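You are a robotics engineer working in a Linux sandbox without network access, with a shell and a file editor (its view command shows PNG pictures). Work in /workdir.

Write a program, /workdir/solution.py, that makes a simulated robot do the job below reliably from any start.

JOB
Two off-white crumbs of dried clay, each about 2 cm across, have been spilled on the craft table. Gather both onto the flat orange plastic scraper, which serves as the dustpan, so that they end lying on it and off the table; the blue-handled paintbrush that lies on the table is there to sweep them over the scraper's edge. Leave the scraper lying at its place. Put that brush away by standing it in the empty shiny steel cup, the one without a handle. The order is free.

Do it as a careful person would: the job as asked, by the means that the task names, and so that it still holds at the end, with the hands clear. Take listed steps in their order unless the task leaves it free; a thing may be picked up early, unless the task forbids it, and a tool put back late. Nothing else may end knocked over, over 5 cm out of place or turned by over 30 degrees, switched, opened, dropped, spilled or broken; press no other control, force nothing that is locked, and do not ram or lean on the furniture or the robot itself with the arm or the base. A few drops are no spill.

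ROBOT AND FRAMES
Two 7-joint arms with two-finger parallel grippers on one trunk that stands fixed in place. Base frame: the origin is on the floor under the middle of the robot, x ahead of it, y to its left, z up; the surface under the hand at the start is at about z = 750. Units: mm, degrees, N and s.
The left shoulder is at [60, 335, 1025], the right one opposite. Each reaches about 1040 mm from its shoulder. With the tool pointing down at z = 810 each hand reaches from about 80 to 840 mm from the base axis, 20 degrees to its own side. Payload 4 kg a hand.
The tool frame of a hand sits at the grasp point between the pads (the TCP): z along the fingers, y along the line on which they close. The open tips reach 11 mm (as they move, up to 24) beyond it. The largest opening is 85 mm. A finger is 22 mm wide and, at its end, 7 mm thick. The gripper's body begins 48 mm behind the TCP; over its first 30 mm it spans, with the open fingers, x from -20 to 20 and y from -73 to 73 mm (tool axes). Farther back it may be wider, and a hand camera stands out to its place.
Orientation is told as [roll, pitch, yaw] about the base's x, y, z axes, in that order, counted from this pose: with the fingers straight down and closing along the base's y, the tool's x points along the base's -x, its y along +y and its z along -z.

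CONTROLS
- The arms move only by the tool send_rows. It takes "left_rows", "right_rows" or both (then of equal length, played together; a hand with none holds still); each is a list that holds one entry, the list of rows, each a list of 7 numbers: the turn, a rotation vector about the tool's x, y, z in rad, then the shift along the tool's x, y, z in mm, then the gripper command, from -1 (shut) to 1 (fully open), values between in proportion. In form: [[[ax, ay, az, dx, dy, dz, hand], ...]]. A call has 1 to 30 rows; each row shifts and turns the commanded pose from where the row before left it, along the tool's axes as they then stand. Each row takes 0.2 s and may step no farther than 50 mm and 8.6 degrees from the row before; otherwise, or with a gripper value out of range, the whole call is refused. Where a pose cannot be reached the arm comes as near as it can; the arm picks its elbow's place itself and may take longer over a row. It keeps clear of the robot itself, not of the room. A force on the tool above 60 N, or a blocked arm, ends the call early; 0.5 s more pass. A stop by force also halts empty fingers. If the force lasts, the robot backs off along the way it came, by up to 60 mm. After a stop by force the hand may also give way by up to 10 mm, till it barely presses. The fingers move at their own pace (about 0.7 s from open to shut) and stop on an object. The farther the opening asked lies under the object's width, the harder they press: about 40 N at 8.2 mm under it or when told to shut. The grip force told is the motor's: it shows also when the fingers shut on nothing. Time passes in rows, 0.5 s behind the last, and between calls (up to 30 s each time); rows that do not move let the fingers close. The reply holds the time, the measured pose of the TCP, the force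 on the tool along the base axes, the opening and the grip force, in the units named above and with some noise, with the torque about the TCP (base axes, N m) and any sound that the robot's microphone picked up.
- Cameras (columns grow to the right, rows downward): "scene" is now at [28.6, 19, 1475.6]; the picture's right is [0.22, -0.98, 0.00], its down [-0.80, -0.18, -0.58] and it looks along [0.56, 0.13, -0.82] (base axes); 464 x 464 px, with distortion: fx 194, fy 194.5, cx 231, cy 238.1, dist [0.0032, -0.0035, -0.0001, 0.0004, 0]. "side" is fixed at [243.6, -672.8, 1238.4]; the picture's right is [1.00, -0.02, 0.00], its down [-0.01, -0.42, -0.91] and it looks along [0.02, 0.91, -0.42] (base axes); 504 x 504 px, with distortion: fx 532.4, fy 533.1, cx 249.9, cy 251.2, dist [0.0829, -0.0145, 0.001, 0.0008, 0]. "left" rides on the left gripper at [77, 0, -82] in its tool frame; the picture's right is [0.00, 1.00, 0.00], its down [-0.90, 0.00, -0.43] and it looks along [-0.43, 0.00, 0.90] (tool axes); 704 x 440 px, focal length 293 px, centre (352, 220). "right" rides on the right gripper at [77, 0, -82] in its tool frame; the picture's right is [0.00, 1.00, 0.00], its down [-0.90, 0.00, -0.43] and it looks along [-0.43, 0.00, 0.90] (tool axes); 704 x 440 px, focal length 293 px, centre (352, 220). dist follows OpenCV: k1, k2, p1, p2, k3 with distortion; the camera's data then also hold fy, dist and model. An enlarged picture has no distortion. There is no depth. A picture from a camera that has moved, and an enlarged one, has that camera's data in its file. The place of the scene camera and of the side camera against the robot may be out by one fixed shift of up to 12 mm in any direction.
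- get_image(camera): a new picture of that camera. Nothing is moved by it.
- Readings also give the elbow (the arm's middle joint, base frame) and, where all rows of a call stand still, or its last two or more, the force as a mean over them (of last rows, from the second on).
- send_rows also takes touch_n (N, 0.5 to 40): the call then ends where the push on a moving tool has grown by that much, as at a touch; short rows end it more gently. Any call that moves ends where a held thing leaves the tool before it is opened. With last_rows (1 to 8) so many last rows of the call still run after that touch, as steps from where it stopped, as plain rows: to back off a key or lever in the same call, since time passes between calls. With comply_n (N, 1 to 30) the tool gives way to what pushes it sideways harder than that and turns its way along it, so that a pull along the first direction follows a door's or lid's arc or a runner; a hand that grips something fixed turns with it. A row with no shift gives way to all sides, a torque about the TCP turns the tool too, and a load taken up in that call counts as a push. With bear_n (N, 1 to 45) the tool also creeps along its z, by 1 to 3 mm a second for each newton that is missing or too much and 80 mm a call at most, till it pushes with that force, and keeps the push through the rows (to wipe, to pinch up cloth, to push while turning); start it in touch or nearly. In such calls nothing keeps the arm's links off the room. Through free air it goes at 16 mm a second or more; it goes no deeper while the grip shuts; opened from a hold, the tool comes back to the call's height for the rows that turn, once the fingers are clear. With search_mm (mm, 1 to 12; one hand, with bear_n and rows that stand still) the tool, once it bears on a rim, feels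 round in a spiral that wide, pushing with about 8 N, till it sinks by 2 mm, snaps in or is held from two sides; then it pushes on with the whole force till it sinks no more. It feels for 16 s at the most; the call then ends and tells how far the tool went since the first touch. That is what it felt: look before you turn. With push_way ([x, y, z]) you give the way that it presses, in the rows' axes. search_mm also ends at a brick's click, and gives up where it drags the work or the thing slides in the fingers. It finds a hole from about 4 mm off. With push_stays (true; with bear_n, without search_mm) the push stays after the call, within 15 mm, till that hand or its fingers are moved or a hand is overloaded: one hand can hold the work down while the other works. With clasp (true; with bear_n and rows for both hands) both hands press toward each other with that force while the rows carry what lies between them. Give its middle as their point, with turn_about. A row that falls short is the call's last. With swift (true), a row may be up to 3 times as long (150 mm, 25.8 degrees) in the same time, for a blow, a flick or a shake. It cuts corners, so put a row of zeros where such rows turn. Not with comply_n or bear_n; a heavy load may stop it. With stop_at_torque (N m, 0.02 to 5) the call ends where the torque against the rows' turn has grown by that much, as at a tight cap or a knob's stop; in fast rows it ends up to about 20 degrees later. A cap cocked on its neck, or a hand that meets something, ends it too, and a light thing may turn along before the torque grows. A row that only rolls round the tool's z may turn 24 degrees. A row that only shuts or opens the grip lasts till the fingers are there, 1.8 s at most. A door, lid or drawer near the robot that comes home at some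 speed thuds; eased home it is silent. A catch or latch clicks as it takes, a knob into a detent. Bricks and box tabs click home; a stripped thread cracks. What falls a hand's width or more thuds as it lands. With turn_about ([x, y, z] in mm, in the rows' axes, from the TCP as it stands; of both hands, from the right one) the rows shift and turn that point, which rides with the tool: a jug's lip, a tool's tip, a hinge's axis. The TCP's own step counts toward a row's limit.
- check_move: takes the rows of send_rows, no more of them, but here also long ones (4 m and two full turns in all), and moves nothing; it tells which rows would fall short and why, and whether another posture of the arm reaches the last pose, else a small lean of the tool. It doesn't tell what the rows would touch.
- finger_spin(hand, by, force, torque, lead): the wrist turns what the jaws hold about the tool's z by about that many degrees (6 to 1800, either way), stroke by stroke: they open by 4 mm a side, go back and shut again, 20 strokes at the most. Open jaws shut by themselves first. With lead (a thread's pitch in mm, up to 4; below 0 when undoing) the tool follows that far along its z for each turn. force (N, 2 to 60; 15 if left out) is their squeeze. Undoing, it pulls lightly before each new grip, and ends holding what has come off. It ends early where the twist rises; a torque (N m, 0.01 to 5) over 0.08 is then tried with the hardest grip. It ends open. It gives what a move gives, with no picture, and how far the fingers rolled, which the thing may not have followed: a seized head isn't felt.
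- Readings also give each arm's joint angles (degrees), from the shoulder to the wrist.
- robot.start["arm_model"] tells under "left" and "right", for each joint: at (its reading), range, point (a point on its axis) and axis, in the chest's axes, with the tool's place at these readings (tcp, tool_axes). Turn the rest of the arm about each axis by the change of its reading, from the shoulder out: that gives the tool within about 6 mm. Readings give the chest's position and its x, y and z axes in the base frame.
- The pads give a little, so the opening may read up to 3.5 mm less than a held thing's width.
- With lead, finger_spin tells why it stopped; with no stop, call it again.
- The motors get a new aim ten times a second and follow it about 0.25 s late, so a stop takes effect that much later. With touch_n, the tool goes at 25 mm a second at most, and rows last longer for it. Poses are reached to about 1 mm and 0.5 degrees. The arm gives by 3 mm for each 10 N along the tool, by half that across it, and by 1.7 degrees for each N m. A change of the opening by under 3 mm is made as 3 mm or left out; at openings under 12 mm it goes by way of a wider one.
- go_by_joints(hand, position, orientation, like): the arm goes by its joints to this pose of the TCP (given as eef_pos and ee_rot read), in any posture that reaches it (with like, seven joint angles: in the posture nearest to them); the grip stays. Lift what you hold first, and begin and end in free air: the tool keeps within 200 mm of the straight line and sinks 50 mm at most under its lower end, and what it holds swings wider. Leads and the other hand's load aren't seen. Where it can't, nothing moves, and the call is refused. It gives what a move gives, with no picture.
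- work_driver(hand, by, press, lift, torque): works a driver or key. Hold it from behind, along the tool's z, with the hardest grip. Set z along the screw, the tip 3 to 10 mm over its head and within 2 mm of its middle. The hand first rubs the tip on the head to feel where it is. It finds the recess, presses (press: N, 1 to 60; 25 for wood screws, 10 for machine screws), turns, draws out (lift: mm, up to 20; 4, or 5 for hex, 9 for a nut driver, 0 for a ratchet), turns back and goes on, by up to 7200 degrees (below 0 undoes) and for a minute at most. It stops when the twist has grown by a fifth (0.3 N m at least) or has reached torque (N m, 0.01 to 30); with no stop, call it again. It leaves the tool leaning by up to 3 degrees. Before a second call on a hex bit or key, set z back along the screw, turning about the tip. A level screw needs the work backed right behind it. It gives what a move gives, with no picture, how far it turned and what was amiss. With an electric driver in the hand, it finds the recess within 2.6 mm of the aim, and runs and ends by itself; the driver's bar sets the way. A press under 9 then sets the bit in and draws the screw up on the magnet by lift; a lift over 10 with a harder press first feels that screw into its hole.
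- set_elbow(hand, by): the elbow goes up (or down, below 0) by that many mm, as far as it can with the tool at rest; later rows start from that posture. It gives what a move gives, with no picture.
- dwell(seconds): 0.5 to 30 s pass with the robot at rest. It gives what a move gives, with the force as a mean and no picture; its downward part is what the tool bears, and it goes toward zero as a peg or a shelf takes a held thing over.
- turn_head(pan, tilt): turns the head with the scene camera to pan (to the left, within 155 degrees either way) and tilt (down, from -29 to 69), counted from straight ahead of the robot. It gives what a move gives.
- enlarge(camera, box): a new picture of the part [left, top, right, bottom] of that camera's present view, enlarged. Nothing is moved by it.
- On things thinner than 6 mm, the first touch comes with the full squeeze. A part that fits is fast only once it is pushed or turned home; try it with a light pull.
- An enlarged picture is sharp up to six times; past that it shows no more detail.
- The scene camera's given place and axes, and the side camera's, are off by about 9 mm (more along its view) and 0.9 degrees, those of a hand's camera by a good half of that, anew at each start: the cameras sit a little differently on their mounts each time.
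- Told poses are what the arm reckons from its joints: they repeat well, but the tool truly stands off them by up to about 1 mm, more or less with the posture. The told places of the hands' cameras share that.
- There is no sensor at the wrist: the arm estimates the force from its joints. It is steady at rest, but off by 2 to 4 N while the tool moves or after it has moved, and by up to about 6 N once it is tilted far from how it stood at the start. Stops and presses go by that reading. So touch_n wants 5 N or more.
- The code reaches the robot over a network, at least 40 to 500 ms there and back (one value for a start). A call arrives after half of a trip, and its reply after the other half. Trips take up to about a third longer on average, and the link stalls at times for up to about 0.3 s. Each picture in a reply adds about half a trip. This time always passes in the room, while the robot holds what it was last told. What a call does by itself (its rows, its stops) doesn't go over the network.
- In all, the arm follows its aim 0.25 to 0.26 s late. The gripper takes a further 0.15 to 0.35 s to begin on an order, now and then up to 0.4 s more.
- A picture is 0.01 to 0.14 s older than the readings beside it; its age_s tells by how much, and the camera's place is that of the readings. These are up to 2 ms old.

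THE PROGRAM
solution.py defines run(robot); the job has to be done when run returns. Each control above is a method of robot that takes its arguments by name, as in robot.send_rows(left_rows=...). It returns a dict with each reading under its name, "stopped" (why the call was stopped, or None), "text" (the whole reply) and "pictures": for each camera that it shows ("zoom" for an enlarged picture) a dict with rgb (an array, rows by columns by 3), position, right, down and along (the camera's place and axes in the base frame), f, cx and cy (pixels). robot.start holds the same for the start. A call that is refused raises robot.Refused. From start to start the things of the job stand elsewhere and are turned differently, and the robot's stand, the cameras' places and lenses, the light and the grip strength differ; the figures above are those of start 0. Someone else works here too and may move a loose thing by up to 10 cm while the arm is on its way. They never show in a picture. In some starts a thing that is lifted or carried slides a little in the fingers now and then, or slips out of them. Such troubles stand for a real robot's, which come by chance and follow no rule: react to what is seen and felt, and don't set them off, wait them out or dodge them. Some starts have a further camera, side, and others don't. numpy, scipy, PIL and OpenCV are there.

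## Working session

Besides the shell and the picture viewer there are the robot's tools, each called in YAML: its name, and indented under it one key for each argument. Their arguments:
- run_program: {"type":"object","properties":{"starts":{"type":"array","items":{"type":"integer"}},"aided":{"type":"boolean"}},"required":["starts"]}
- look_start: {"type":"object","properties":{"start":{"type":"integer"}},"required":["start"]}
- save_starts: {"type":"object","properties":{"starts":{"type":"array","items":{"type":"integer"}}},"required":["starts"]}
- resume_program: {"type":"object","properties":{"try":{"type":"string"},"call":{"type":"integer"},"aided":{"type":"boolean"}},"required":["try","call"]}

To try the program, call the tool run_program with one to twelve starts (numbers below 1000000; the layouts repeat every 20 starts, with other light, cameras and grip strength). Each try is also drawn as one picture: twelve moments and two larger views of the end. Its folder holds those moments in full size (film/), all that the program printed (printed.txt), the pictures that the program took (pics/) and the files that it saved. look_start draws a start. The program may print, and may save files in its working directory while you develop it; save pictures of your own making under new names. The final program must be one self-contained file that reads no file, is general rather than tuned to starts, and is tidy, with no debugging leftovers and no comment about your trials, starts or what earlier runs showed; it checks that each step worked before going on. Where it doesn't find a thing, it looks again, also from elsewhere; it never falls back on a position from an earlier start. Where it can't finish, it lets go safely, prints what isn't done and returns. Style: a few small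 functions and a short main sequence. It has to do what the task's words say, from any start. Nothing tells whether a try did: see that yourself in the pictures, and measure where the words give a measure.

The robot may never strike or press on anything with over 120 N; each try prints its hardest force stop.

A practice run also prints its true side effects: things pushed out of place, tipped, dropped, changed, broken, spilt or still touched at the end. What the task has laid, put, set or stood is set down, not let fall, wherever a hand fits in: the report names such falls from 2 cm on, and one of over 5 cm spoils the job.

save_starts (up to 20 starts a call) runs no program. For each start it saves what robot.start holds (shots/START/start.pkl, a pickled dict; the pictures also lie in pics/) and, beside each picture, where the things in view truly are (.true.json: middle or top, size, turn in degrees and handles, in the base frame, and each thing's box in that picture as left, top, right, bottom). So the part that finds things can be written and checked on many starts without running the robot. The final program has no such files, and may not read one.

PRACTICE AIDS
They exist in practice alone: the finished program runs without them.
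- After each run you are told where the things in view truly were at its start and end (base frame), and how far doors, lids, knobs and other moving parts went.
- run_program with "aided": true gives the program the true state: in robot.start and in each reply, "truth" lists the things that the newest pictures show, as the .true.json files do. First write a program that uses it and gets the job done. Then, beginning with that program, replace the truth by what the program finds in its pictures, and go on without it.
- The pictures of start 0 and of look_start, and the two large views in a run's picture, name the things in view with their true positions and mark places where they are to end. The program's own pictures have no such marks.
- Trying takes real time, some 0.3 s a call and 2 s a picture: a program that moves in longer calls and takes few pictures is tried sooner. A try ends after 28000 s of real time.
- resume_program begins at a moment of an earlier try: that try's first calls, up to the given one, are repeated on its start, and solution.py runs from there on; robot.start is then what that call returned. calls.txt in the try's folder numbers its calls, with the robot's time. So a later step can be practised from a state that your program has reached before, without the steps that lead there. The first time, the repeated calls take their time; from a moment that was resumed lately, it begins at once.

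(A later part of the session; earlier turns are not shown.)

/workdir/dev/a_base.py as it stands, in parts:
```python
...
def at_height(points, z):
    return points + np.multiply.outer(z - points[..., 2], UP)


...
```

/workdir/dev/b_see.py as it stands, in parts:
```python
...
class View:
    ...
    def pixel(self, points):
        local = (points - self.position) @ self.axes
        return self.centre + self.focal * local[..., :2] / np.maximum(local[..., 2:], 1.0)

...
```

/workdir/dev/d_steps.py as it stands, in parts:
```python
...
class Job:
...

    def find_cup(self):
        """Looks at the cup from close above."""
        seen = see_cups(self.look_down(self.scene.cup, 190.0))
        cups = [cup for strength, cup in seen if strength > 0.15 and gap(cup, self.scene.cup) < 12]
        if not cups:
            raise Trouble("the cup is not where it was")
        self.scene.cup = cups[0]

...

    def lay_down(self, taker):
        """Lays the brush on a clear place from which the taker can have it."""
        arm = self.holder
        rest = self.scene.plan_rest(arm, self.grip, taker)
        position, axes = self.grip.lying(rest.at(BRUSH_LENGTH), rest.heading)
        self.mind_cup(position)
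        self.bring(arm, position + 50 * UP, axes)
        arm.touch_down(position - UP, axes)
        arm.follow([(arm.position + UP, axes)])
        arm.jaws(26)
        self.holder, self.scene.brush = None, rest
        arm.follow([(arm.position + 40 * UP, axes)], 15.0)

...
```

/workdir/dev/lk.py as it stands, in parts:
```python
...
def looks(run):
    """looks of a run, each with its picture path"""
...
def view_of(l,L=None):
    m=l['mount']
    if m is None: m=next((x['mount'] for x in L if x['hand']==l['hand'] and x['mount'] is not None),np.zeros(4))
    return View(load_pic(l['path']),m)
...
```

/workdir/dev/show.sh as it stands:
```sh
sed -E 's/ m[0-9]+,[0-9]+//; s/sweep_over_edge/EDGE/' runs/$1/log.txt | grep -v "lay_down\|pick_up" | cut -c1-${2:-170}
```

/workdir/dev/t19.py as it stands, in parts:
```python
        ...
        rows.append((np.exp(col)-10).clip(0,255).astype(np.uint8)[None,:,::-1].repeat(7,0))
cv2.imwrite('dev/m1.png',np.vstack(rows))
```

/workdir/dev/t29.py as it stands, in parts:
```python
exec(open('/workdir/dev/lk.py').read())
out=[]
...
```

run_program:
  starts: [260,261,263,264,265,267,268,269,270,272,275,297]

```text
start 260: the program ran to its end; ended at 316 s after 198 calls; force stops 0; side effects: none; picture: runs/031_start260/film.png
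truly, at the start (base frame, mm): blue paintbrush middle [463.0, 31.0, 754.0], turned -80.0 degrees; clay crumb middle [350.0, 45.0, 757.0], turned -141.0 degrees; orange plastic scraper middle [351.0, -141.0, 751.0], turned 57.0 degrees; clay crumb middle [344.0, 93.0, 756.0], turned -99.0 degrees; steel tool cup middle [475.0, 196.0, 795.0], turned -116.0 degrees; patterned mug middle [570.0, 464.0, 797.0], turned 150.0 degrees; peach clay ball middle [662.0, 311.0, 765.0]; small wire coil middle [664.0, 308.0, 755.0], turned 90.0 degrees; red clay punch middle [677.0, 367.0, 763.0], turned 90.0 degrees; yellow clay punch middle [672.0, 378.0, 763.0], turned 90.0 degrees; small clear box middle [675.0, 372.0, 759.0], turned 125.0 degrees; crumpled tissue middle [682.0, 176.0, 760.0]; white clay disc middle [698.0, 233.0, 754.0]; short pink modelling tool middle [744.0, 312.0, 754.0], turned 96.0 degrees; long-nose pliers handle middle [724.0, 394.0, 755.0], turned to -0.0 degrees (shut 0.0, open 14.0); clay berry pot middle [663.0, -228.0, 775.0], turned 170.0 degrees
truly, at the end (base frame, mm): blue paintbrush middle [459.0, 224.0, 837.0], turned 120.0 degrees; clay crumb middle [351.0, -144.0, 759.0], turned 72.0 degrees; orange plastic scraper middle [355.0, -137.0, 751.0], turned 55.0 degrees; clay crumb middle [332.0, -162.0, 758.0], turned 89.0 degrees; steel tool cup middle [475.0, 197.0, 795.0], turned -116.0 degrees; pink needle tool middle [350.0, 649.0, 753.0], turned 90.0 degrees; clear clay press plate middle [568.0, 625.0, 767.0], turned 98.0 degrees; grey work tile middle [600.0, -600.0, 753.0], turned 85.0 degrees; patterned mug middle [570.0, 464.0, 797.0], turned 150.0 degrees; unpainted puppy figurine middle [638.0, -450.0, 776.0], turned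 100.0 degrees; thick wire coil middle [692.0, 682.0, 755.0], turned 90.0 degrees; sealed white clay pack middle [681.0, 520.0, 757.0]
truly, parts that move: long-nose pliers handle turns from 0 (shut) to 14 (open) degrees: -0 at the start, -0 to -0 on the way, -0 at the end

start 261: the program ran to its end; ended at 308 s after 198 calls; force stops 0; side effects: none; picture: runs/031_start261/film.png
truly, at the start (base frame, mm): blue paintbrush middle [482.0, -93.0, 754.0], turned 81.0 degrees; clay crumb middle [327.0, 33.0, 757.0], turned -106.0 degrees; orange plastic scraper middle [318.0, -196.0, 751.0], turned 87.0 degrees; clay crumb middle [376.0, -63.0, 756.0], turned 173.0 degrees; steel tool cup middle [509.0, 185.0, 795.0], turned 128.0 degrees
truly, at the end (base frame, mm): blue paintbrush middle [494.0, 213.0, 837.0], turned 120.0 degrees; clay crumb middle [318.0, -227.0, 759.0], turned 72.0 degrees; orange plastic scraper middle [319.0, -200.0, 751.0], turned 87.0 degrees; clay crumb middle [318.0, -207.0, 758.0], turned 157.0 degrees; steel tool cup middle [509.0, 185.0, 795.0], turned 129.0 degrees; pink needle tool middle [350.0, 549.0, 753.0], turned 90.0 degrees; clear clay press plate middle [568.0, 525.0, 767.0], turned 98.0 degrees; grey work tile middle [600.0, -700.0, 753.0], turned 85.0 degrees; unpainted puppy figurine middle [638.0, -550.0, 776.0], turned 100.0 degrees; white paint tube middle [590.0, 798.0, 751.0], turned 85.0 degrees; sky blue paint tube middle [629.0, 798.0, 751.0], turned 85.0 degrees; patterned mug middle [570.0, 364.0, 797.0], turned 150.0 degrees; thick wire coil middle [692.0, 582.0, 755.0], turned 90.0 degrees
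truly, parts that move: long-nose pliers handle turns from 0 (shut) to 14 (open) degrees: -0 at the start, -0 to -0 on the way, -0 at the end

start 263: the program ran to its end; ended at 364 s after 258 calls; force stops 0; side effects: none; picture: runs/031_start263/film.png
truly, at the start (base frame, mm): blue paintbrush middle [361.0, 157.0, 754.0], turned 102.0 degrees; clay crumb middle [402.0, -7.0, 757.0], turned -130.0 degrees; orange plastic scraper middle [351.0, -318.0, 751.0], turned 134.0 degrees; clay crumb middle [523.0, -52.0, 756.0], turned 60.0 degrees; steel tool cup middle [462.0, 167.0, 795.0], turned -9.0 degrees; patterned mug middle [520.0, 364.0, 797.0], turned 150.0 degrees; peach clay ball middle [612.0, 211.0, 765.0]; small wire coil middle [614.0, 208.0, 755.0], turned 90.0 degrees; yellow clay punch middle [622.0, 278.0, 763.0], turned 90.0 degrees; red clay punch middle [627.0, 266.0, 763.0], turned 90.0 degrees; small clear box middle [625.0, 272.0, 759.0], turned 125.0 degrees; white clay disc middle [648.0, 133.0, 754.0]; crumpled tissue middle [632.0, 76.0, 760.0]; clay berry pot middle [613.0, -328.0, 775.0], turned 170.0 degrees; black saucepan middle [755.0, -121.0, 817.0], turned -36.0 degrees; checked drying tray middle [610.0, -340.0, 754.0], turned 90.0 degrees
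truly, at the end (base frame, mm): blue paintbrush middle [452.0, 185.0, 825.0], turned 120.0 degrees; clay crumb middle [370.0, -333.0, 759.0], turned 178.0 degrees; orange plastic scraper middle [351.0, -318.0, 751.0], turned 134.0 degrees; clay crumb middle [356.0, -324.0, 758.0], turned -3.0 degrees; steel tool cup middle [462.0, 167.0, 795.0], turned -9.0 degrees; pink needle tool middle [300.0, 549.0, 753.0], turned 90.0 degrees; clear clay press plate middle [518.0, 525.0, 767.0], turned 98.0 degrees; grey work tile middle [550.0, -700.0, 753.0], turned 85.0 degrees; unpainted puppy figurine middle [588.0, -550.0, 776.0], turned 100.0 degrees; white paint tube middle [540.0, 798.0, 751.0], turned 85.0 degrees; sky blue paint tube middle [579.0, 798.0, 751.0], turned 85.0 degrees; thick wire coil middle [642.0, 582.0, 755.0], turned 90.0 degrees; patterned mug middle [520.0, 364.0, 797.0], turned 150.0 degrees; cobalt paint tube middle [617.0, 798.0, 751.0], turned 85.0 degrees; clay flower pot middle [625.0, -440.0, 775.0], turned 90.0 degrees; lemon paint tube middle [540.0, 921.0, 751.0], turned 85.0 degrees
truly, parts that move: long-nose pliers handle turns from 0 (shut) to 14 (open) degrees: -0 at the start, -0 to -0 on the way, -0 at the end

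start 264: the program ran to its end; ended at 496 s after 273 calls; force stops 0; side effects: none; picture: runs/031_start264/film.png
truly, at the start (base frame, mm): blue paintbrush middle [577.0, 6.0, 754.0], turned 70.0 degrees; clay crumb middle [314.0, 57.0, 757.0], turned 78.0 degrees; orange plastic scraper middle [436.0, -269.0, 751.0], turned 164.0 degrees; clay crumb middle [423.0, -140.0, 756.0], turned -125.0 degrees; steel tool cup middle [494.0, 225.0, 795.0], turned 20.0 degrees; crumpled tissue middle [682.0, 176.0, 760.0]; peach clay ball middle [662.0, 310.0, 765.0]; white clay disc middle [698.0, 233.0, 754.0]; small wire coil middle [664.0, 308.0, 755.0], turned 90.0 degrees; black saucepan middle [805.0, -21.0, 817.0], turned -36.0 degrees
truly, at the end (base frame, mm): blue paintbrush middle [482.0, 243.0, 825.0], turned 118.0 degrees; clay crumb middle [444.0, -276.0, 759.0], turned 48.0 degrees; orange plastic scraper middle [435.0, -270.0, 751.0], turned 164.0 degrees; clay crumb middle [460.0, -279.0, 758.0], turned -55.0 degrees; steel tool cup middle [493.0, 226.0, 795.0], turned 19.0 degrees; pink needle tool middle [350.0, 649.0, 753.0], turned 90.0 degrees; clear clay press plate middle [568.0, 625.0, 767.0], turned 98.0 degrees; grey work tile middle [600.0, -600.0, 753.0], turned 85.0 degrees; patterned mug middle [570.0, 463.0, 797.0], turned 150.0 degrees; unpainted puppy figurine middle [638.0, -450.0, 776.0], turned 100.0 degrees; thick wire coil middle [692.0, 682.0, 755.0], turned 90.0 degrees; sealed white clay pack middle [682.0, 519.0, 757.0]
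truly, parts that move: long-nose pliers handle turns from 0 (shut) to 14 (open) degrees: -0 at the start, -0 to -0 on the way, -0 at the end

start 265: the program ran to its end; ended at 331 s after 209 calls; force stops 0; side effects: none; picture: runs/031_start265/film.png
truly, at the start (base frame, mm): blue paintbrush middle [279.0, 219.0, 754.0], turned 120.0 degrees; clay crumb middle [392.0, 72.0, 757.0], turned -134.0 degrees; orange plastic scraper middle [344.0, -42.0, 751.0], turned 161.0 degrees; clay crumb middle [297.0, -143.0, 756.0], turned -104.0 degrees; steel tool cup middle [415.0, 193.0, 795.0], turned 90.0 degrees; patterned mug middle [520.0, 463.0, 797.0], turned 150.0 degrees; peach clay ball middle [612.0, 310.0, 765.0]; clay berry pot middle [613.0, -228.0, 775.0], turned 170.0 degrees; small wire coil middle [614.0, 308.0, 755.0], turned 90.0 degrees; yellow clay punch middle [623.0, 378.0, 763.0], turned 90.0 degrees; red clay punch middle [628.0, 366.0, 763.0], turned 90.0 degrees; black saucepan middle [755.0, -21.0, 817.0], turned -36.0 degrees; checked drying tray middle [610.0, -240.0, 754.0], turned 90.0 degrees; small clear box middle [625.0, 372.0, 759.0], turned 125.0 degrees; clay pebble pot middle [619.0, -284.0, 775.0], turned 130.0 degrees; white tile middle [688.0, 22.0, 755.0], turned 93.0 degrees
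truly, at the end (base frame, mm): blue paintbrush middle [392.0, 216.0, 837.0], turned 135.0 degrees; clay crumb middle [349.0, -45.0, 759.0], turned -40.0 degrees; orange plastic scraper middle [345.0, -42.0, 751.0], turned 161.0 degrees; clay crumb middle [377.0, -56.0, 758.0], turned -129.0 degrees; steel tool cup middle [415.0, 194.0, 795.0], turned 90.0 degrees; pink needle tool middle [300.0, 649.0, 753.0], turned 90.0 degrees; clear clay press plate middle [518.0, 625.0, 767.0], turned 98.0 degrees; grey work tile middle [550.0, -600.0, 753.0], turned 85.0 degrees; patterned mug middle [520.0, 463.0, 797.0], turned 150.0 degrees; unpainted puppy figurine middle [588.0, -450.0, 776.0], turned 100.0 degrees; thick wire coil middle [642.0, 682.0, 755.0], turned 90.0 degrees; sealed white clay pack middle [632.0, 519.0, 757.0]; white paint tube middle [540.0, 898.0, 751.0], turned 85.0 degrees; sky blue paint tube middle [579.0, 898.0, 751.0], turned 85.0 degrees
truly, parts that move: long-nose pliers handle turns from 0 (shut) to 14 (open) degrees: -0 at the start, -0 to -0 on the way, -0 at the end

start 267: the program ran to its end; ended at 983 s after 692 calls; force stops 0; side effects: none; picture: runs/031_start267/film.png
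truly, at the start (base frame, mm): blue paintbrush middle [599.0, -56.0, 754.0], turned 59.0 degrees; clay crumb middle [385.0, -55.0, 757.0], turned -112.0 degrees; orange plastic scraper middle [591.0, -246.0, 751.0], turned -78.0 degrees; clay crumb middle [346.0, 53.0, 756.0], turned -60.0 degrees; steel tool cup middle [555.0, 167.0, 795.0], turned 133.0 degrees
truly, at the end (base frame, mm): blue paintbrush middle [550.0, 136.0, 837.0], turned -106.0 degrees; clay crumb middle [586.0, -246.0, 759.0], turned 23.0 degrees; orange plastic scraper middle [592.0, -251.0, 751.0], turned -79.0 degrees; clay crumb middle [583.0, -225.0, 760.0], turned -172.0 degrees; steel tool cup middle [555.0, 167.0, 795.0], turned 133.0 degrees; pink needle tool middle [400.0, 599.0, 753.0], turned 90.0 degrees; clear clay press plate middle [618.0, 575.0, 767.0], turned 98.0 degrees; grey work tile middle [650.0, -650.0, 753.0], turned 85.0 degrees; patterned mug middle [620.0, 414.0, 797.0], turned 150.0 degrees
truly, parts that move: round-nose pliers handle turns from 0 (shut) to 17 (open) degrees: -0 at the start, -0 to -0 on the way, -0 at the end; long-nose pliers handle turns from 0 (shut) to 14 (open) degrees: -0 at the start, -0 to -0 on the way, -0 at the end; spray button slides from 0 (shut) to 4 (open) mm: -0 at the start, -0 to -0 on the way, -0 at the end

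start 268: the program ran to its end; ended at 249 s after 160 calls; force stops 0; side effects: none; picture: runs/031_start268/film.png
truly, at the start (base frame, mm): blue paintbrush middle [450.0, -129.0, 754.0], turned -103.0 degrees; clay crumb middle [298.0, -102.0, 757.0], turned -81.0 degrees; orange plastic scraper middle [310.0, 32.0, 751.0], turned 56.0 degrees; clay crumb middle [277.0, -56.0, 756.0], turned -54.0 degrees; steel tool cup middle [507.0, 177.0, 795.0], turned 26.0 degrees; clay berry pot middle [663.0, -228.0, 775.0], turned 170.0 degrees; clay pebble pot middle [669.0, -284.0, 775.0], turned 130.0 degrees; clay flower pot middle [675.0, -340.0, 775.0], turned 90.0 degrees; checked drying tray middle [660.0, -240.0, 754.0], turned 90.0 degrees; unpainted puppy figurine middle [638.0, -450.0, 776.0], turned 100.0 degrees
truly, at the end (base frame, mm): blue paintbrush middle [493.0, 206.0, 837.0], turned 120.0 degrees; clay crumb middle [295.0, 17.0, 759.0], turned -55.0 degrees; orange plastic scraper middle [313.0, 39.0, 751.0], turned 54.0 degrees; clay crumb middle [307.0, 31.0, 758.0], turned -65.0 degrees; steel tool cup middle [507.0, 177.0, 795.0], turned 26.0 degrees; pink needle tool middle [350.0, 649.0, 753.0], turned 90.0 degrees; clear clay press plate middle [568.0, 625.0, 767.0], turned 98.0 degrees; grey work tile middle [600.0, -600.0, 753.0], turned 85.0 degrees; patterned mug middle [570.0, 464.0, 797.0], turned 150.0 degrees; unpainted puppy figurine middle [638.0, -450.0, 776.0], turned 100.0 degrees; thick wire coil middle [692.0, 682.0, 755.0], turned 90.0 degrees

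start 269: the program ran to its end; ended at 253 s after 175 calls; force stops 0; side effects: none; picture: runs/031_start269/film.png
truly, at the start (base frame, mm): blue paintbrush middle [501.0, 82.0, 754.0], turned 118.0 degrees; clay crumb middle [559.0, -24.0, 757.0], turned 49.0 degrees; orange plastic scraper middle [344.0, 122.0, 751.0], turned 137.0 degrees; clay crumb middle [493.0, -54.0, 756.0], turned 172.0 degrees; steel tool cup middle [529.0, 253.0, 795.0], turned -117.0 degrees; patterned mug middle [570.0, 463.0, 797.0], turned 150.0 degrees; peach clay ball middle [662.0, 310.0, 765.0]; small wire coil middle [664.0, 308.0, 755.0], turned 90.0 degrees; yellow clay punch middle [673.0, 378.0, 763.0], turned 90.0 degrees; red clay punch middle [678.0, 366.0, 763.0], turned 90.0 degrees; small clear box middle [675.0, 372.0, 759.0], turned 125.0 degrees; clay berry pot middle [663.0, -228.0, 775.0], turned 170.0 degrees; white clay disc middle [698.0, 233.0, 754.0]; crumpled tissue middle [682.0, 176.0, 760.0]
truly, at the end (base frame, mm): blue paintbrush middle [523.0, 273.0, 825.0], turned 100.0 degrees; clay crumb middle [373.0, 107.0, 759.0], turned 15.0 degrees; orange plastic scraper middle [345.0, 123.0, 751.0], turned 137.0 degrees; clay crumb middle [349.0, 118.0, 758.0], turned -26.0 degrees; steel tool cup middle [529.0, 254.0, 795.0], turned -118.0 degrees; pink needle tool middle [350.0, 649.0, 753.0], turned 90.0 degrees; clear clay press plate middle [568.0, 625.0, 767.0], turned 98.0 degrees; grey work tile middle [600.0, -600.0, 753.0], turned 85.0 degrees; patterned mug middle [570.0, 463.0, 797.0], turned 150.0 degrees; unpainted puppy figurine middle [638.0, -450.0, 776.0], turned 100.0 degrees; thick wire coil middle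 [692.0, 682.0, 755.0], turned 90.0 degrees
truly, parts that move: long-nose pliers handle turns from 0 (shut) to 14 (open) degrees: -0 at the start, -0 to -0 on the way, -0 at the end

start 270: the program ran to its end; ended at 397 s after 237 calls; force stops 0; side effects: none; picture: runs/031_start270/film.png
truly, at the start (base frame, mm): blue paintbrush middle [432.0, -364.0, 754.0], turned -72.0 degrees; clay crumb middle [360.0, 106.0, 757.0], turned -122.0 degrees; orange plastic scraper middle [272.0, -129.0, 751.0], turned -104.0 degrees; clay crumb middle [288.0, -354.0, 756.0], turned -15.0 degrees; steel tool cup middle [488.0, 199.0, 795.0], turned -123.0 degrees; crumpled tissue middle [632.0, 76.0, 760.0]; peach clay ball middle [612.0, 211.0, 765.0]; white clay disc middle [648.0, 133.0, 754.0]
truly, at the end (base frame, mm): blue paintbrush middle [493.0, 220.0, 825.0], turned 74.0 degrees; clay crumb middle [276.0, -123.0, 759.0], turned 97.0 degrees; orange plastic scraper middle [273.0, -130.0, 751.0], turned -104.0 degrees; clay crumb middle [287.0, -96.0, 758.0], turned -22.0 degrees; steel tool cup middle [488.0, 200.0, 795.0], turned -123.0 degrees; pink needle tool middle [300.0, 549.0, 753.0], turned 90.0 degrees; clear clay press plate middle [518.0, 525.0, 767.0], turned 98.0 degrees; grey work tile middle [550.0, -700.0, 753.0], turned 85.0 degrees; unpainted puppy figurine middle [588.0, -550.0, 776.0], turned 100.0 degrees; white paint tube middle [540.0, 798.0, 751.0], turned 85.0 degrees; thick wire coil middle [642.0, 582.0, 755.0], turned 90.0 degrees; patterned mug middle [520.0, 364.0, 797.0], turned 150.0 degrees; clay flower pot middle [625.0, -440.0, 775.0], turned 90.0 degrees; yellow paint dish middle [695.0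, -610.0, 756.0], turned 90.0 degrees
truly, parts that move: long-nose pliers handle turns from 0 (shut) to 14 (open) degrees: -0 at the start, -0 to -0 on the way, -0 at the end; spray button slides from 0 (shut) to 4 (open) mm: -0 at the start, -0 to -0 on the way, -0 at the end

start 272: the program ran to its end; ended at 489 s after 327 calls; force stops 0; side effects: none; picture: runs/031_start272/film.png
truly, at the start (base frame, mm): blue paintbrush middle [506.0, -321.0, 754.0], turned -97.0 degrees; clay crumb middle [528.0, 182.0, 757.0], turned -56.0 degrees; orange plastic scraper middle [324.0, -356.0, 751.0], turned -122.0 degrees; clay crumb middle [311.0, -26.0, 756.0], turned -2.0 degrees; steel tool cup middle [607.0, 214.0, 795.0], turned 94.0 degrees; clay berry pot middle [713.0, -278.0, 775.0], turned 170.0 degrees; clay pebble pot middle [719.0, -334.0, 775.0], turned 130.0 degrees; checked drying tray middle [710.0, -290.0, 754.0], turned 90.0 degrees; clay flower pot middle [725.0, -390.0, 775.0], turned 90.0 degrees; crumpled tissue middle [732.0, 126.0, 760.0]; unpainted puppy figurine middle [688.0, -500.0, 776.0], turned 100.0 degrees; peach clay ball middle [712.0, 261.0, 765.0]
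truly, at the end (base frame, mm): blue paintbrush middle [615.0, 235.0, 825.0], turned 72.0 degrees; clay crumb middle [339.0, -325.0, 759.0], turned -33.0 degrees; orange plastic scraper middle [324.0, -357.0, 751.0], turned -122.0 degrees; clay crumb middle [323.0, -356.0, 758.0], turned -54.0 degrees; steel tool cup middle [607.0, 215.0, 795.0], turned 94.0 degrees; pink needle tool middle [400.0, 599.0, 753.0], turned 90.0 degrees; clear clay press plate middle [618.0, 575.0, 767.0], turned 98.0 degrees; grey work tile middle [650.0, -650.0, 753.0], turned 85.0 degrees; patterned mug middle [620.0, 414.0, 797.0], turned 150.0 degrees; unpainted puppy figurine middle [688.0, -500.0, 776.0], turned 100.0 degrees
truly, parts that move: long-nose pliers handle turns from 0 (shut) to 14 (open) degrees: -0 at the start, -0 to -0 on the way, -0 at the end; spray button slides from 0 (shut) to 4 (open) mm: -0 at the start, -0 to -0 on the way, -0 at the end

start 275: the program ran to its end; ended at 457 s after 266 calls; force stops 0; side effects: none; picture: runs/031_start275/film.png
truly, at the start (base frame, mm): blue paintbrush middle [567.0, 30.0, 754.0], turned 114.0 degrees; clay crumb middle [359.0, -43.0, 757.0], turned -152.0 degrees; orange plastic scraper middle [507.0, -402.0, 751.0], turned -70.0 degrees; clay crumb middle [328.0, -296.0, 756.0], turned 84.0 degrees; steel tool cup middle [570.0, 180.0, 795.0], turned 90.0 degrees; clay pebble pot middle [669.0, -334.0, 775.0], turned 130.0 degrees; clay flower pot middle [675.0, -390.0, 775.0], turned 90.0 degrees; unpainted puppy figurine middle [638.0, -500.0, 776.0], turned 100.0 degrees; clay berry pot middle [663.0, -278.0, 775.0], turned 170.0 degrees; checked drying tray middle [660.0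, -290.0, 754.0], turned 90.0 degrees; crumpled tissue middle [682.0, 126.0, 760.0]; pink paint dish middle [745.0, -485.0, 756.0], turned 90.0 degrees; grey work tile middle [600.0, -650.0, 753.0], turned 85.0 degrees; white clay disc middle [698.0, 183.0, 754.0]; peach clay ball middle [662.0, 261.0, 765.0]; yellow paint dish middle [745.0, -560.0, 756.0], turned 90.0 degrees
truly, at the end (base frame, mm): blue paintbrush middle [578.0, 199.0, 825.0], turned 65.0 degrees; clay crumb middle [500.0, -384.0, 759.0], turned 168.0 degrees; orange plastic scraper middle [509.0, -404.0, 751.0], turned -70.0 degrees; clay crumb middle [513.0, -416.0, 759.0], turned -78.0 degrees; steel tool cup middle [570.0, 180.0, 795.0], turned 90.0 degrees; pink needle tool middle [350.0, 599.0, 753.0], turned 90.0 degrees; clear clay press plate middle [568.0, 575.0, 767.0], turned 98.0 degrees; grey work tile middle [600.0, -650.0, 753.0], turned 85.0 degrees; patterned mug middle [570.0, 414.0, 797.0], turned 150.0 degrees; unpainted puppy figurine middle [638.0, -500.0, 776.0], turned 100.0 degrees; thick wire coil middle [692.0, 632.0, 755.0], turned 90.0 degrees
truly, parts that move: long-nose pliers handle turns from 0 (shut) to 14 (open) degrees: -0 at the start, -0 to -0 on the way, -0 at the end; round-nose pliers handle turns from 0 (shut) to 17 (open) degrees: -0 at the start, -0 to -0 on the way, -0 at the end; spray button slides from 0 (shut) to 4 (open) mm: -0 at the start, -0 to -0 on the way, -0 at the end

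start 297: the program ran to its end; ended at 310 s after 180 calls; force stops 0; side effects: none; picture: runs/031_start297/film.png
truly, at the start (base frame, mm): blue paintbrush middle [312.0, -79.0, 754.0], turned -99.0 degrees; clay crumb middle [411.0, -24.0, 757.0], turned -151.0 degrees; orange plastic scraper middle [501.0, -48.0, 751.0], turned -7.0 degrees; clay crumb middle [271.0, -209.0, 756.0], turned 19.0 degrees; steel tool cup middle [460.0, 317.0, 795.0], turned -25.0 degrees; crumpled tissue middle [632.0, 176.0, 760.0]; peach clay ball middle [612.0, 311.0, 765.0]; white clay disc middle [648.0, 233.0, 754.0]; small wire coil middle [614.0, 308.0, 755.0], turned 90.0 degrees; clay berry pot middle [613.0, -228.0, 775.0], turned 170.0 degrees; clay pebble pot middle [619.0, -284.0, 775.0], turned 130.0 degrees; checked drying tray middle [610.0, -240.0, 754.0], turned 90.0 degrees; patterned mug middle [520.0, 464.0, 797.0], turned 150.0 degrees; red clay punch middle [627.0, 366.0, 763.0], turned 90.0 degrees; black saucepan middle [755.0, -21.0, 817.0], turned -36.0 degrees; yellow clay punch middle [622.0, 378.0, 763.0], turned 90.0 degrees
truly, at the end (base frame, mm): blue paintbrush middle [453.0, 349.0, 837.0], turned 105.0 degrees; clay crumb middle [486.0, -50.0, 759.0], turned -113.0 degrees; orange plastic scraper middle [503.0, -51.0, 751.0], turned -7.0 degrees; clay crumb middle [466.0, -46.0, 758.0], turned -156.0 degrees; steel tool cup middle [460.0, 317.0, 795.0], turned -25.0 degrees; pink needle tool middle [300.0, 649.0, 753.0], turned 90.0 degrees; clear clay press plate middle [518.0, 625.0, 767.0], turned 98.0 degrees; grey work tile middle [550.0, -600.0, 753.0], turned 85.0 degrees; patterned mug middle [520.0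, 464.0, 797.0], turned 150.0 degrees; unpainted puppy figurine middle [588.0, -450.0, 776.0], turned 100.0 degrees; thick wire coil middle [642.0, 682.0, 755.0], turned 90.0 degrees; sealed white clay pack middle [631.0, 520.0, 757.0]; white paint tube middle [540.0, 898.0, 751.0], turned 85.0 degrees; sky blue paint tube middle [579.0, 898.0, 751.0], turned 85.0 degrees
truly, parts that move: long-nose pliers handle turns from 0 (shut) to 14 (open) degrees: -0 at the start, -0 to -0 on the way, -0 at the end
```

```bash
cd /workdir; cat dev/sim3.out; cat runs/031_*/printed.txt | sort | uniq -c | head -5; python dev/es.py 031; sh dev/show.sh 031_start267 120 | grep -v VARIANT
```

```text
187 190 soft 0 slides 50 swaps 4 roll35 29
207 False 3.4s <l 12,-37>no hand can take the
324 False 72.3s (r 63/0)[r]..E94/18.there is no clear wa
374 False 1.9s <l -6,69>no hand can take the
(0, 'e') 6 7
   bad 268:1b(24,-8)
   ok 0(22,3) 1(15,4) 0(12,4) 1(16,-9) 0(21,0) 0(18,-9)
(18, 'e') 11 13
   bad 272:1(-17,-1) 272:1(-18,5)
   ok 0(18,-5) 1(25,-3) 0(13,0) 1(13,4) 0(14,0) 1(10,-6) 0(17,-7) 0(13,-4) 1(12,6) 1(13,8) 0(13,-4)
(35, 'e') 10 14
   bad 267:0(8,32) 267:0(29,24) 267:1(-22,-2) 267:1b(25,-18)
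   ok 0(13,2) 1(17,2) 1(8,-5) 1(16,0) 1(22,-3) 1(6,-2) 0(9,-3) 0(26,0) 0(22,2) 1(10,0)
 36 #13 survey True (-180,-161) (-296,-176)
 79 #36 sweep l 386,-56>460,-144 s1 r0  (-78,-113) (-296,-176)
 87 #44 sweep l 455,-146>483,-156 s1 r0  (-64,-88) (-296,-176)
 99 #52 sweep l 482,-153>577,-176 s-1 r30  (-36,2) (-298,-176)
105 #55 EDGE c137 l 576,-165>585,-217 s1 r-35  (-42,7) (-295,-174)
133 #73 EDGE c130 l 578,-154>584,-213 s1 r-35  (8,32) (-296,-173)
174 #104 sweep r 614,-197>629,-171 s-1 r30 tip  (-14,49) (-295,-176)
184 #112 sweep r 626,-173>611,-147 s-1 r-30 tip  (-44,38) (-298,-176)
195 #120 sweep r 609,-149>577,-178 s1 r30  (-21,-2) (-297,-170)
268 #162 EDGE c142 l 574,-176>585,-212 s1 r-35  (29,24) (-296,-173)
280 #170 sweep l 347,53>460,0 s1 r0  (29,24) (-220,-78)
290 #178 sweep l 456,0>532,-72 s1 r0  (29,24) (-135,-22)
299 #186 sweep l 529,-70>575,-175 s1 r-30  (29,24) (-26,-2)
326 #204 EDGE c140 l 572,-171>583,-213 s1 r-35  (29,24) (-22,-2)
386 #244 EDGE c144 l 573,-175>584,-213 s1 r-35  (33,24) (8,-5)
412 #268 sweep l 609,-219>631,-241 s1 r-30  (28,24) (3,-5)
427 #277 sweep l 575,-201>552,-182 s1 r30  (31,21) (-22,-22)
434 #285 sweep l 555,-183>576,-179 s-1 r30  (32,23) (-23,-3)
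440 #288 EDGE c128 l 575,-176>585,-215 s1 r-35  (33,24) (-23,1)
473 #307 EDGE c137 l 575,-169>583,-208 s1 r-35  (30,24) (16,-0)
507 #336 sweep l 583,-210>585,-218 s1 r-30  (32,24) (22,-1)
515 #344 sweep l 584,-217>587,-224 s1 r-30  (33,24) (23,1)
522 #352 sweep l 585,-217>589,-235 s1 r-30 tip  (34,24) (37,0)
546 #367 shift_scraper c25 r [-29.2 -27.3]  (15,56) (37,0)
596 #406 sweep r 611,-223>626,-197 s-1 r30 tip  (-5,74) (37,-2)
603 #409 sweep r 622,-198>532,-144 s-1 r-30  (-10,73) (37,-2)
635 #438 sweep r 621,-196>532,-144 s-1 r-30  (-83,-3) (37,-2)
644 #446 sweep r 529,-143>547,-201 s1 r0  (-18,-1) (37,-2)
701 #487 EDGE c195 l 547,-203>555,-237 s1 r-18  (14,0) (37,-2)
722 #502 shift_scraper c25 r [26.3 20.3]  (14,0) (37,-2)
723 #505 look_for [0, 1] !! a crumb or the scraper is not where it was
768 #523 look_for [0]  (13,0) (9,-99)
768 #523 survey True (13,0) (9,-99)
806 #554 sweep l 583,-215>589,-243 s1 r-30  (39,2) (11,-101)
816 #565 look_for [1]  (39,2) (-44,-47)
816 #565 sweep l 485,-232>525,-168 s-1 r-30  (39,2) (-44,-47)
827 #573 sweep l 526,-169>577,-180 s-1 r30  (39,2) (-16,-4)
854 #591 EDGE c181 l 575,-189>585,-221 s1 r-35  (39,2) (25,-18)
883 #615 sweep l 568,-230>568,-288 s1 r-30 tip  (39,2) (31,-20)
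890 #623 sweep l 568,-236>568,-288 s1 r-30 tip  (43,3) (78,-26)
900 #631 sweep l 571,-283>529,-186 s-1 r-30  (42,3) (-26,-52)
906 #634 sweep l 524,-186>575,-180 s-1 r30  (42,3) (-23,-52)
914 #642 sweep l 528,-189>579,-182 s-1 r30  (42,3) (-24,0)
919 #645 EDGE c133 l 580,-180>585,-220 s1 r-35  (42,3) (-15,-3)
943 #663 EDGE c144 l 574,-187>585,-218 s1 r-35  (42,3) (22,-3)
955 #671 sweep l 593,-242>590,-242 s1 r30  (43,-2) (22,-2)
958 #674 look_for [0, 1]  (44,-3) (22,-1)
978 #688 stand_brush l True 
983 #692 end; elbow off 188
```

```bash
cd /workdir && sed -n 487,506p runs/031_start267/calls.txt | tr '\n' ';'; cat dev/lk.py; python - <<'E'
exec(open('/workdir/dev/lk.py').read())
L=looks('031_start267'); S=[l for l in L if 485<=l['n']<=506]
out=[]
for l in S:
    im=cv2.imread(l['path']); cv2.putText(im,'#%d %s %s'%(l['n'],l['hand'],l['ctx'][-1]),(5,20),0,.6,(255,0,0),2); out.append(im[:330,100:604])
while len(out)%2: out.append(out[0]*0)
cv2.imwrite('dev/m1.png',np.vstack([np.hstack(out[i:i+2]) for i in range(0,len(out),2)]))
E
```

```text
487 701.4 s get_image;488 702.1 s check_move;489 703.8 s send_rows;490 703.9 s get_image;491 704.8 s send_rows;492 705.7 s send_rows;493 709.3 s go_by_joints;494 709.4 s check_move;495 713.1 s send_rows;496 714.1 s send_rows;497 716.6 s send_rows;498 719.2 s send_rows;499 720.4 s send_rows;500 720.4 s check_move;501 722.1 s send_rows;502 722.2 s get_image;503 722.4 s check_move;504 723.1 s send_rows;505 723.2 s get_image;506 726.3 s send_rows;exec(open('/workdir/dev/common.py').read())
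def looks(run):
    """looks of a run, each with its picture path"""
    L=pickle.load(open(f'/workdir/runs/{run}/looks.pkl','rb'))
    js=[(f,json.load(open(f))) for f in sorted(glob.glob(f'/workdir/runs/{run}/pics/*.json'), key=lambda f:int(os.path.basename(f).split('_')[0])) if 'true' not in f]
    js=[(f,j) for f,j in js if f.endswith('_left.json') or f.endswith('_right.json')]
    k=0
    for l in L:
        l['path']=None
        for i in range(k,len(js)):
            f,j=js[i]
            if f.endswith(l['hand']+'.json') and np.abs(np.array(j['position'])-l['at']).max()<0.11:
                l['path']=f[:-5]+'.png'; k=i+1; break
    return L
def view_of(l,L=None):
    m=l['mount']
    if m is None: m=next((x['mount'] for x in L if x['hand']==l['hand'] and x['mount'] is not None),np.zeros(4))
    return View(load_pic(l['path']),m)
if __name__=='__main__' and len(sys.argv)>1 and sys.argv[0].endswith('lk.py'):
    for l in looks(sys.argv[1])[int(sys.argv[2]):int(sys.argv[3])]:
        print(l['n'],l['path'] and os.path.basename(l['path']),'/'.join(l['ctx']),l['pose'][0],'J',l['joints'].round(),'E',l['elbow'].round())
```

View /workdir/dev/m1.png

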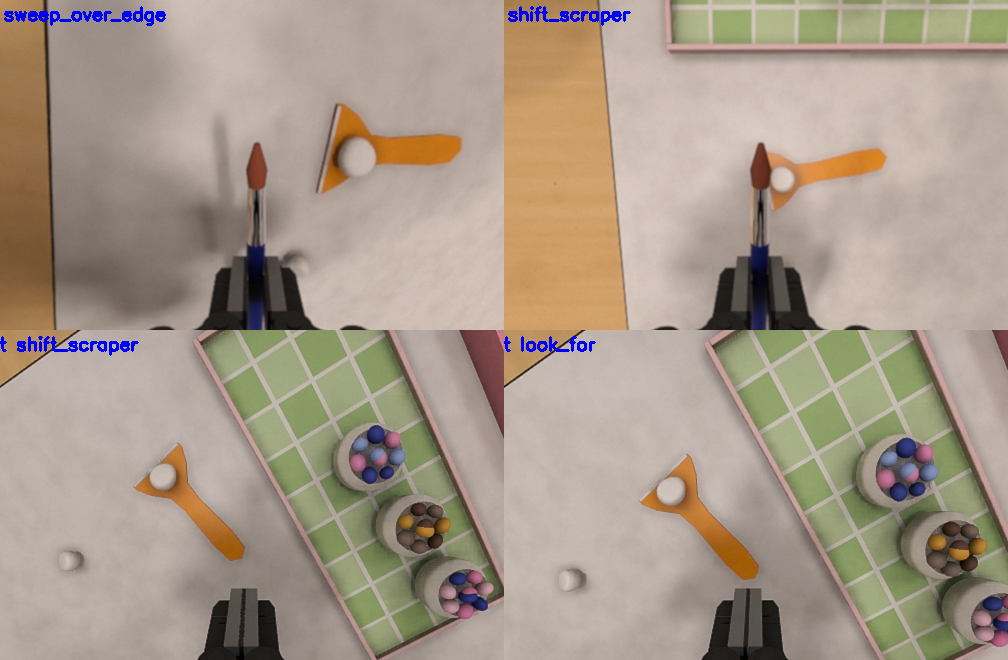

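```bash
cd /workdir && cat > dev/lm.py <<'E'
exec(open('/workdir/dev/common.py').read()); _a=sys.argv; sys.argv=['x']; exec(open('/workdir/dev/lk.py').read())
L=looks(_a[1]); S=[l for l in L if int(_a[2])<=l['n']<=int(_a[3]) and (len(_a)<5 or not any(c in l['ctx'] for c in ('pick_up','lay_down','find_cup','survey')))]
out=[]
for l in S[:16]:
    im=cv2.imread(l['path']); v=view_of(l,L)
    for c in l['crumbs'] or []: u=v.pixel(at_height(c,757.)).astype(int); cv2.circle(im,(int(u[0]),int(u[1])),24,(0,200,0),1)
    im=cv2.resize(im[:360,110:594],None,fx=.62,fy=.62,interpolation=cv2.INTER_AREA); cv2.putText(im,'#%d %s %s'%(l['n'],l['hand'][0],l['ctx'][-1]),(3,12),0,.45,(255,0,0),1); out.append(im)
while len(out)%4: out.append(out[0]*0)
cv2.imwrite('/workdir/dev/m1.png',np.vstack([np.hstack(out[i:i+4]) for i in range(0,len(out),4)]))
E
python dev/lm.py 031_start267 345 470 x
```

```text
(no output)
```

View /workdir/dev/m1.png

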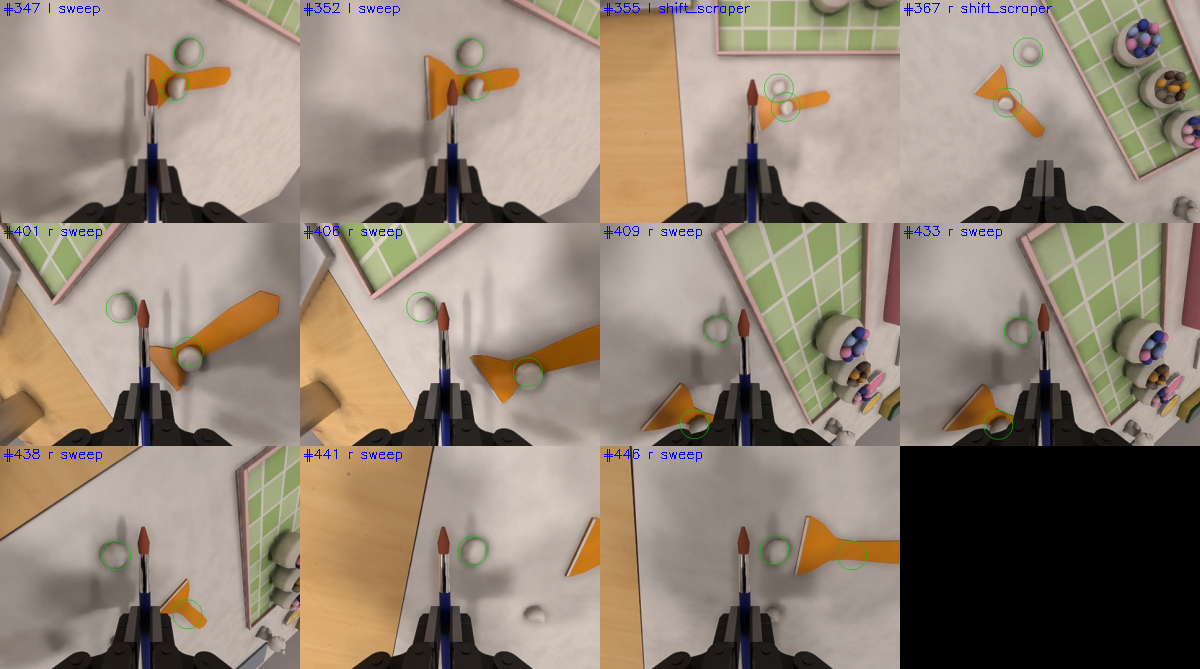

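```bash
cd /workdir && ls && ls dev && wc -l dev/a_base.py dev/b_see.py dev/c_plan.py dev/d_steps.py && cat dev/build.sh && cat dev/a_base.py
```

```text
__pycache__
dev
log.txt
old
pics
runs
shots
solution.py
start0
R.npy
a_base.py
b_see.py
build.sh
c_plan.py
cams.py
cands.pkl
common.py
cv.pkl
d_steps.py
e1.py
e10_tail.py
e2.py
e3.py
e4.py
e5.py
e6.py
e7.py
e8.py
e9_tail.py
ed.py
entries.sh
es.py
ev.py
ev2.py
ev3.py
ev4.py
evp.py
evq.py
evr.py
evs.py
evt.py
exp.sh
exp10.sh
fail.py
good_028.py
lib0.py
lk.py
lm.py
m1.png
m2.png
marks.pkl
mkpatch.py
mkset.py
mkset12.py
mont.py
obs.pkl
p1.py
p2.py
p3.py
p4.py
p5.py
patches.pkl
pup.py
rig.py
rig.sh
rs.py
set_012.pkl
set_020.pkl
set_021.pkl
show.sh
sim.py
sim2.pkl
sim2.py
sim3.out
sim3.pkl
sim3.py
summ.py
sv.py
t1.py
t10.py
t11.py
t12.py
t13.py
t14.py
t15.py
t16.py
t17.py
t18.py
t19.py
t2.py
t20.py
t21.py
t22.py
t23.py
t24.py
t25.py
t26.py
t27.py
t28.py
t29.py
t3.py
t30.py
t31.py
t32.py
t4.py
t5.py
t6.py
t7.py
t8.py
t9.py
variants.py
y_variants.py
z_debug.py
  143 dev/a_base.py
  286 dev/b_see.py
  455 dev/c_plan.py
  657 dev/d_steps.py
 1541 total
cd /workdir; cat dev/[a-d]_*.py > solution.py; [ "$1" = final ] || cat dev/z_debug.py >> solution.py; python -m py_compile solution.py && wc -l solution.py
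"""Sweep two clay crumbs onto the scraper with the paintbrush, then stand the brush in the cup.

One hand sweeps with the side of the brush's head and looks through its own camera before and after
every stroke. The other hand pins the scraper while a crumb goes over its edge.
Lengths are in mm and angles in degrees; points are in the base frame unless said otherwise.
"""
from collections import namedtuple
from functools import partial
from itertools import cycle, islice

import cv2
import numpy as np
from scipy.ndimage import grey_closing
from scipy.optimize import least_squares
from scipy.sparse.csgraph import dijkstra
from scipy.spatial.transform import Rotation

TABLE = 750.0
UP = np.array([0.0, 0.0, 1.0])

# The things of the job.
CUP_TOP, CUP_RADIUS = TABLE + 90, 41.0
BRUSH_LENGTH, HEAD_LENGTH, BRISTLE_LENGTH, BRUSH_RADIUS = 175.0, 40.0, 15.0, 4.0
CRUMB_TOP, CRUMB_RADIUS = TABLE + 15, 10.0
CLUTTER_TOP = TABLE + 125
# The scraper's half width at each depth behind its edge.
SCRAPER = np.array([(0, 23.7), (4, 23.7), (13.5, 19.1), (26.5, 8.8), (40.5, 7.2), (74, 9.4),
                    (92.5, 7.6), (97, 0)])

# The robot. Balls are (x, y, z, radius) in tool axes; posts are (x, y, radius, top).
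TOOL_DOWN = np.diag([-1.0, 1.0, -1.0])
UPPER_ARM, FOREARM, WRIST_BACK, ARM_RADIUS = 420.0, 314.0, 309.5, 70.0
SHORTEST_SPAN, LONGEST_SPAN = 262.0, 708.0    # from the shoulder to the wrist
HAND_BALLS = np.array([(0, 0, 11, 13), (0, 16, -10, 15), (0, -16, -10, 15), (0, 34, -32, 18),
                       (0, -34, -32, 18), (0, 48, -52, 20), (0, -48, -52, 20), (0, 0, -80, 42),
                       (0, 0, -130, 46), (0, 0, -185, 48), (0, 0, -245, 50), (0, 0, -305, 58),
                       (80, 0, -97, 26), (-50, 0, -100, 28), (70, 0, -165, 34)], float)
ROBOT_POSTS = [(60, 335, 82, 1500), (60, -335, 82, 1500), (0, 0, 55, 1500)]
# The points of an open finger that a hand's camera shows innermost and topmost.
FINGER_CORNERS = np.array([(-7.0, 42.6, 11.0), (9.3, 46.0, 10.0)])


class Trouble(Exception):
    """A step did not work out."""


class OutOfReach(Trouble):
    """A move was not made, since the arm cannot make it."""


# ---------------------------------------------------------------- geometry

def wrap(degrees):
    return (degrees + 180.0) % 360.0 - 180.0


def bearing(vector):
    return np.degrees(np.arctan2(vector[..., 1], vector[..., 0]))


def way(degrees):
    angle = np.radians(degrees)
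    return np.stack([np.cos(angle), np.sin(angle), np.zeros_like(angle)], axis=-1)


def at_height(points, z):
    return points + np.multiply.outer(z - points[..., 2], UP)


def gap(a, b):
    return np.linalg.norm(a[..., :2] - b[..., :2], axis=-1)


def off_line(points, start, end):
    """Distance, seen from above, from points to the line between start and end."""
    line, offset = (end - start)[..., :2], (points - start)[..., :2]
    part = np.clip((offset * line).sum(-1) / np.maximum((line * line).sum(-1), 1e-6), 0, 1)
    return np.linalg.norm(offset - part[..., None] * line, axis=-1)


def angle_between(a, b):
    return np.degrees(np.arctan2(np.linalg.norm(np.cross(a, b), axis=-1), (a * b).sum(-1)))


def plane(xs, ys, z):
    return np.stack(np.broadcast_arrays(xs[:, None], ys[None, :], z), axis=-1)


def combinations(*choices):
    return [column.ravel() for column in np.meshgrid(*choices, indexing="ij")]


def turn(axis, degrees):
    return Rotation.from_rotvec(np.radians(degrees)[..., None] * axis).as_matrix()


def attitude(heading, tilt=0.0):
    """Tool axes with the camera's side toward heading and the fingers tilted that way."""
    return turn(UP, heading + 180.0) @ turn((0, 1, 0), tilt) @ TOOL_DOWN


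def placed(position, axes, points):
    """Base-frame places of points given in tool axes, for one pose or many."""
    return position[..., None, :] + points[:, :3] @ np.swapaxes(axes, -1, -2)


def apart(first, second):
    """The least gap between two sets of balls."""
    offsets = first[..., :, None, :3] - second[..., None, :, :3]
    gaps = np.linalg.norm(offsets, axis=-1) - first[..., :, None, 3] - second[..., None, :, 3]
    return gaps.min(axis=(-1, -2))


def fingertip(axes):
    """The point of the shut fingertips that meets a table first (tool axes)."""
    return np.array([10.0, 6.5, 0.0]) * np.tanh(-9 * axes[..., 2, :]) + 24.0 * UP


class Pose:
    """A place on the table with a heading; depth runs along the heading, side to its left."""

    def __init__(self, point, heading):
        self.point, self.heading = at_height(point, TABLE), float(heading)

    def at(self, depth, side=0.0, height=0.0):
        return (self.point + np.multiply.outer(depth, way(self.heading))
                + np.multiply.outer(side, way(self.heading + 90)) + height * UP)

    def shifted(self, shift):
        return Pose(self.point + shift, self.heading)

    def local(self, points):
        offset = points - self.point
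        return offset @ way(self.heading), offset @ way(self.heading + 90)


def scraper_margin(scraper, points):
    """How far points lie inside the scraper's outline; below zero outside it."""
    depth, side = scraper.local(points)
    slant = np.where((depth > 4) & (depth < 27), 0.82, 1.0)
    inward = slant * (np.interp(depth, *SCRAPER.T) - np.abs(side))
    ends = np.minimum(depth, SCRAPER[-1, 0] - depth)
    return np.where((inward < 0) & (ends < 0), -np.hypot(inward, ends), np.minimum(inward, ends))
```

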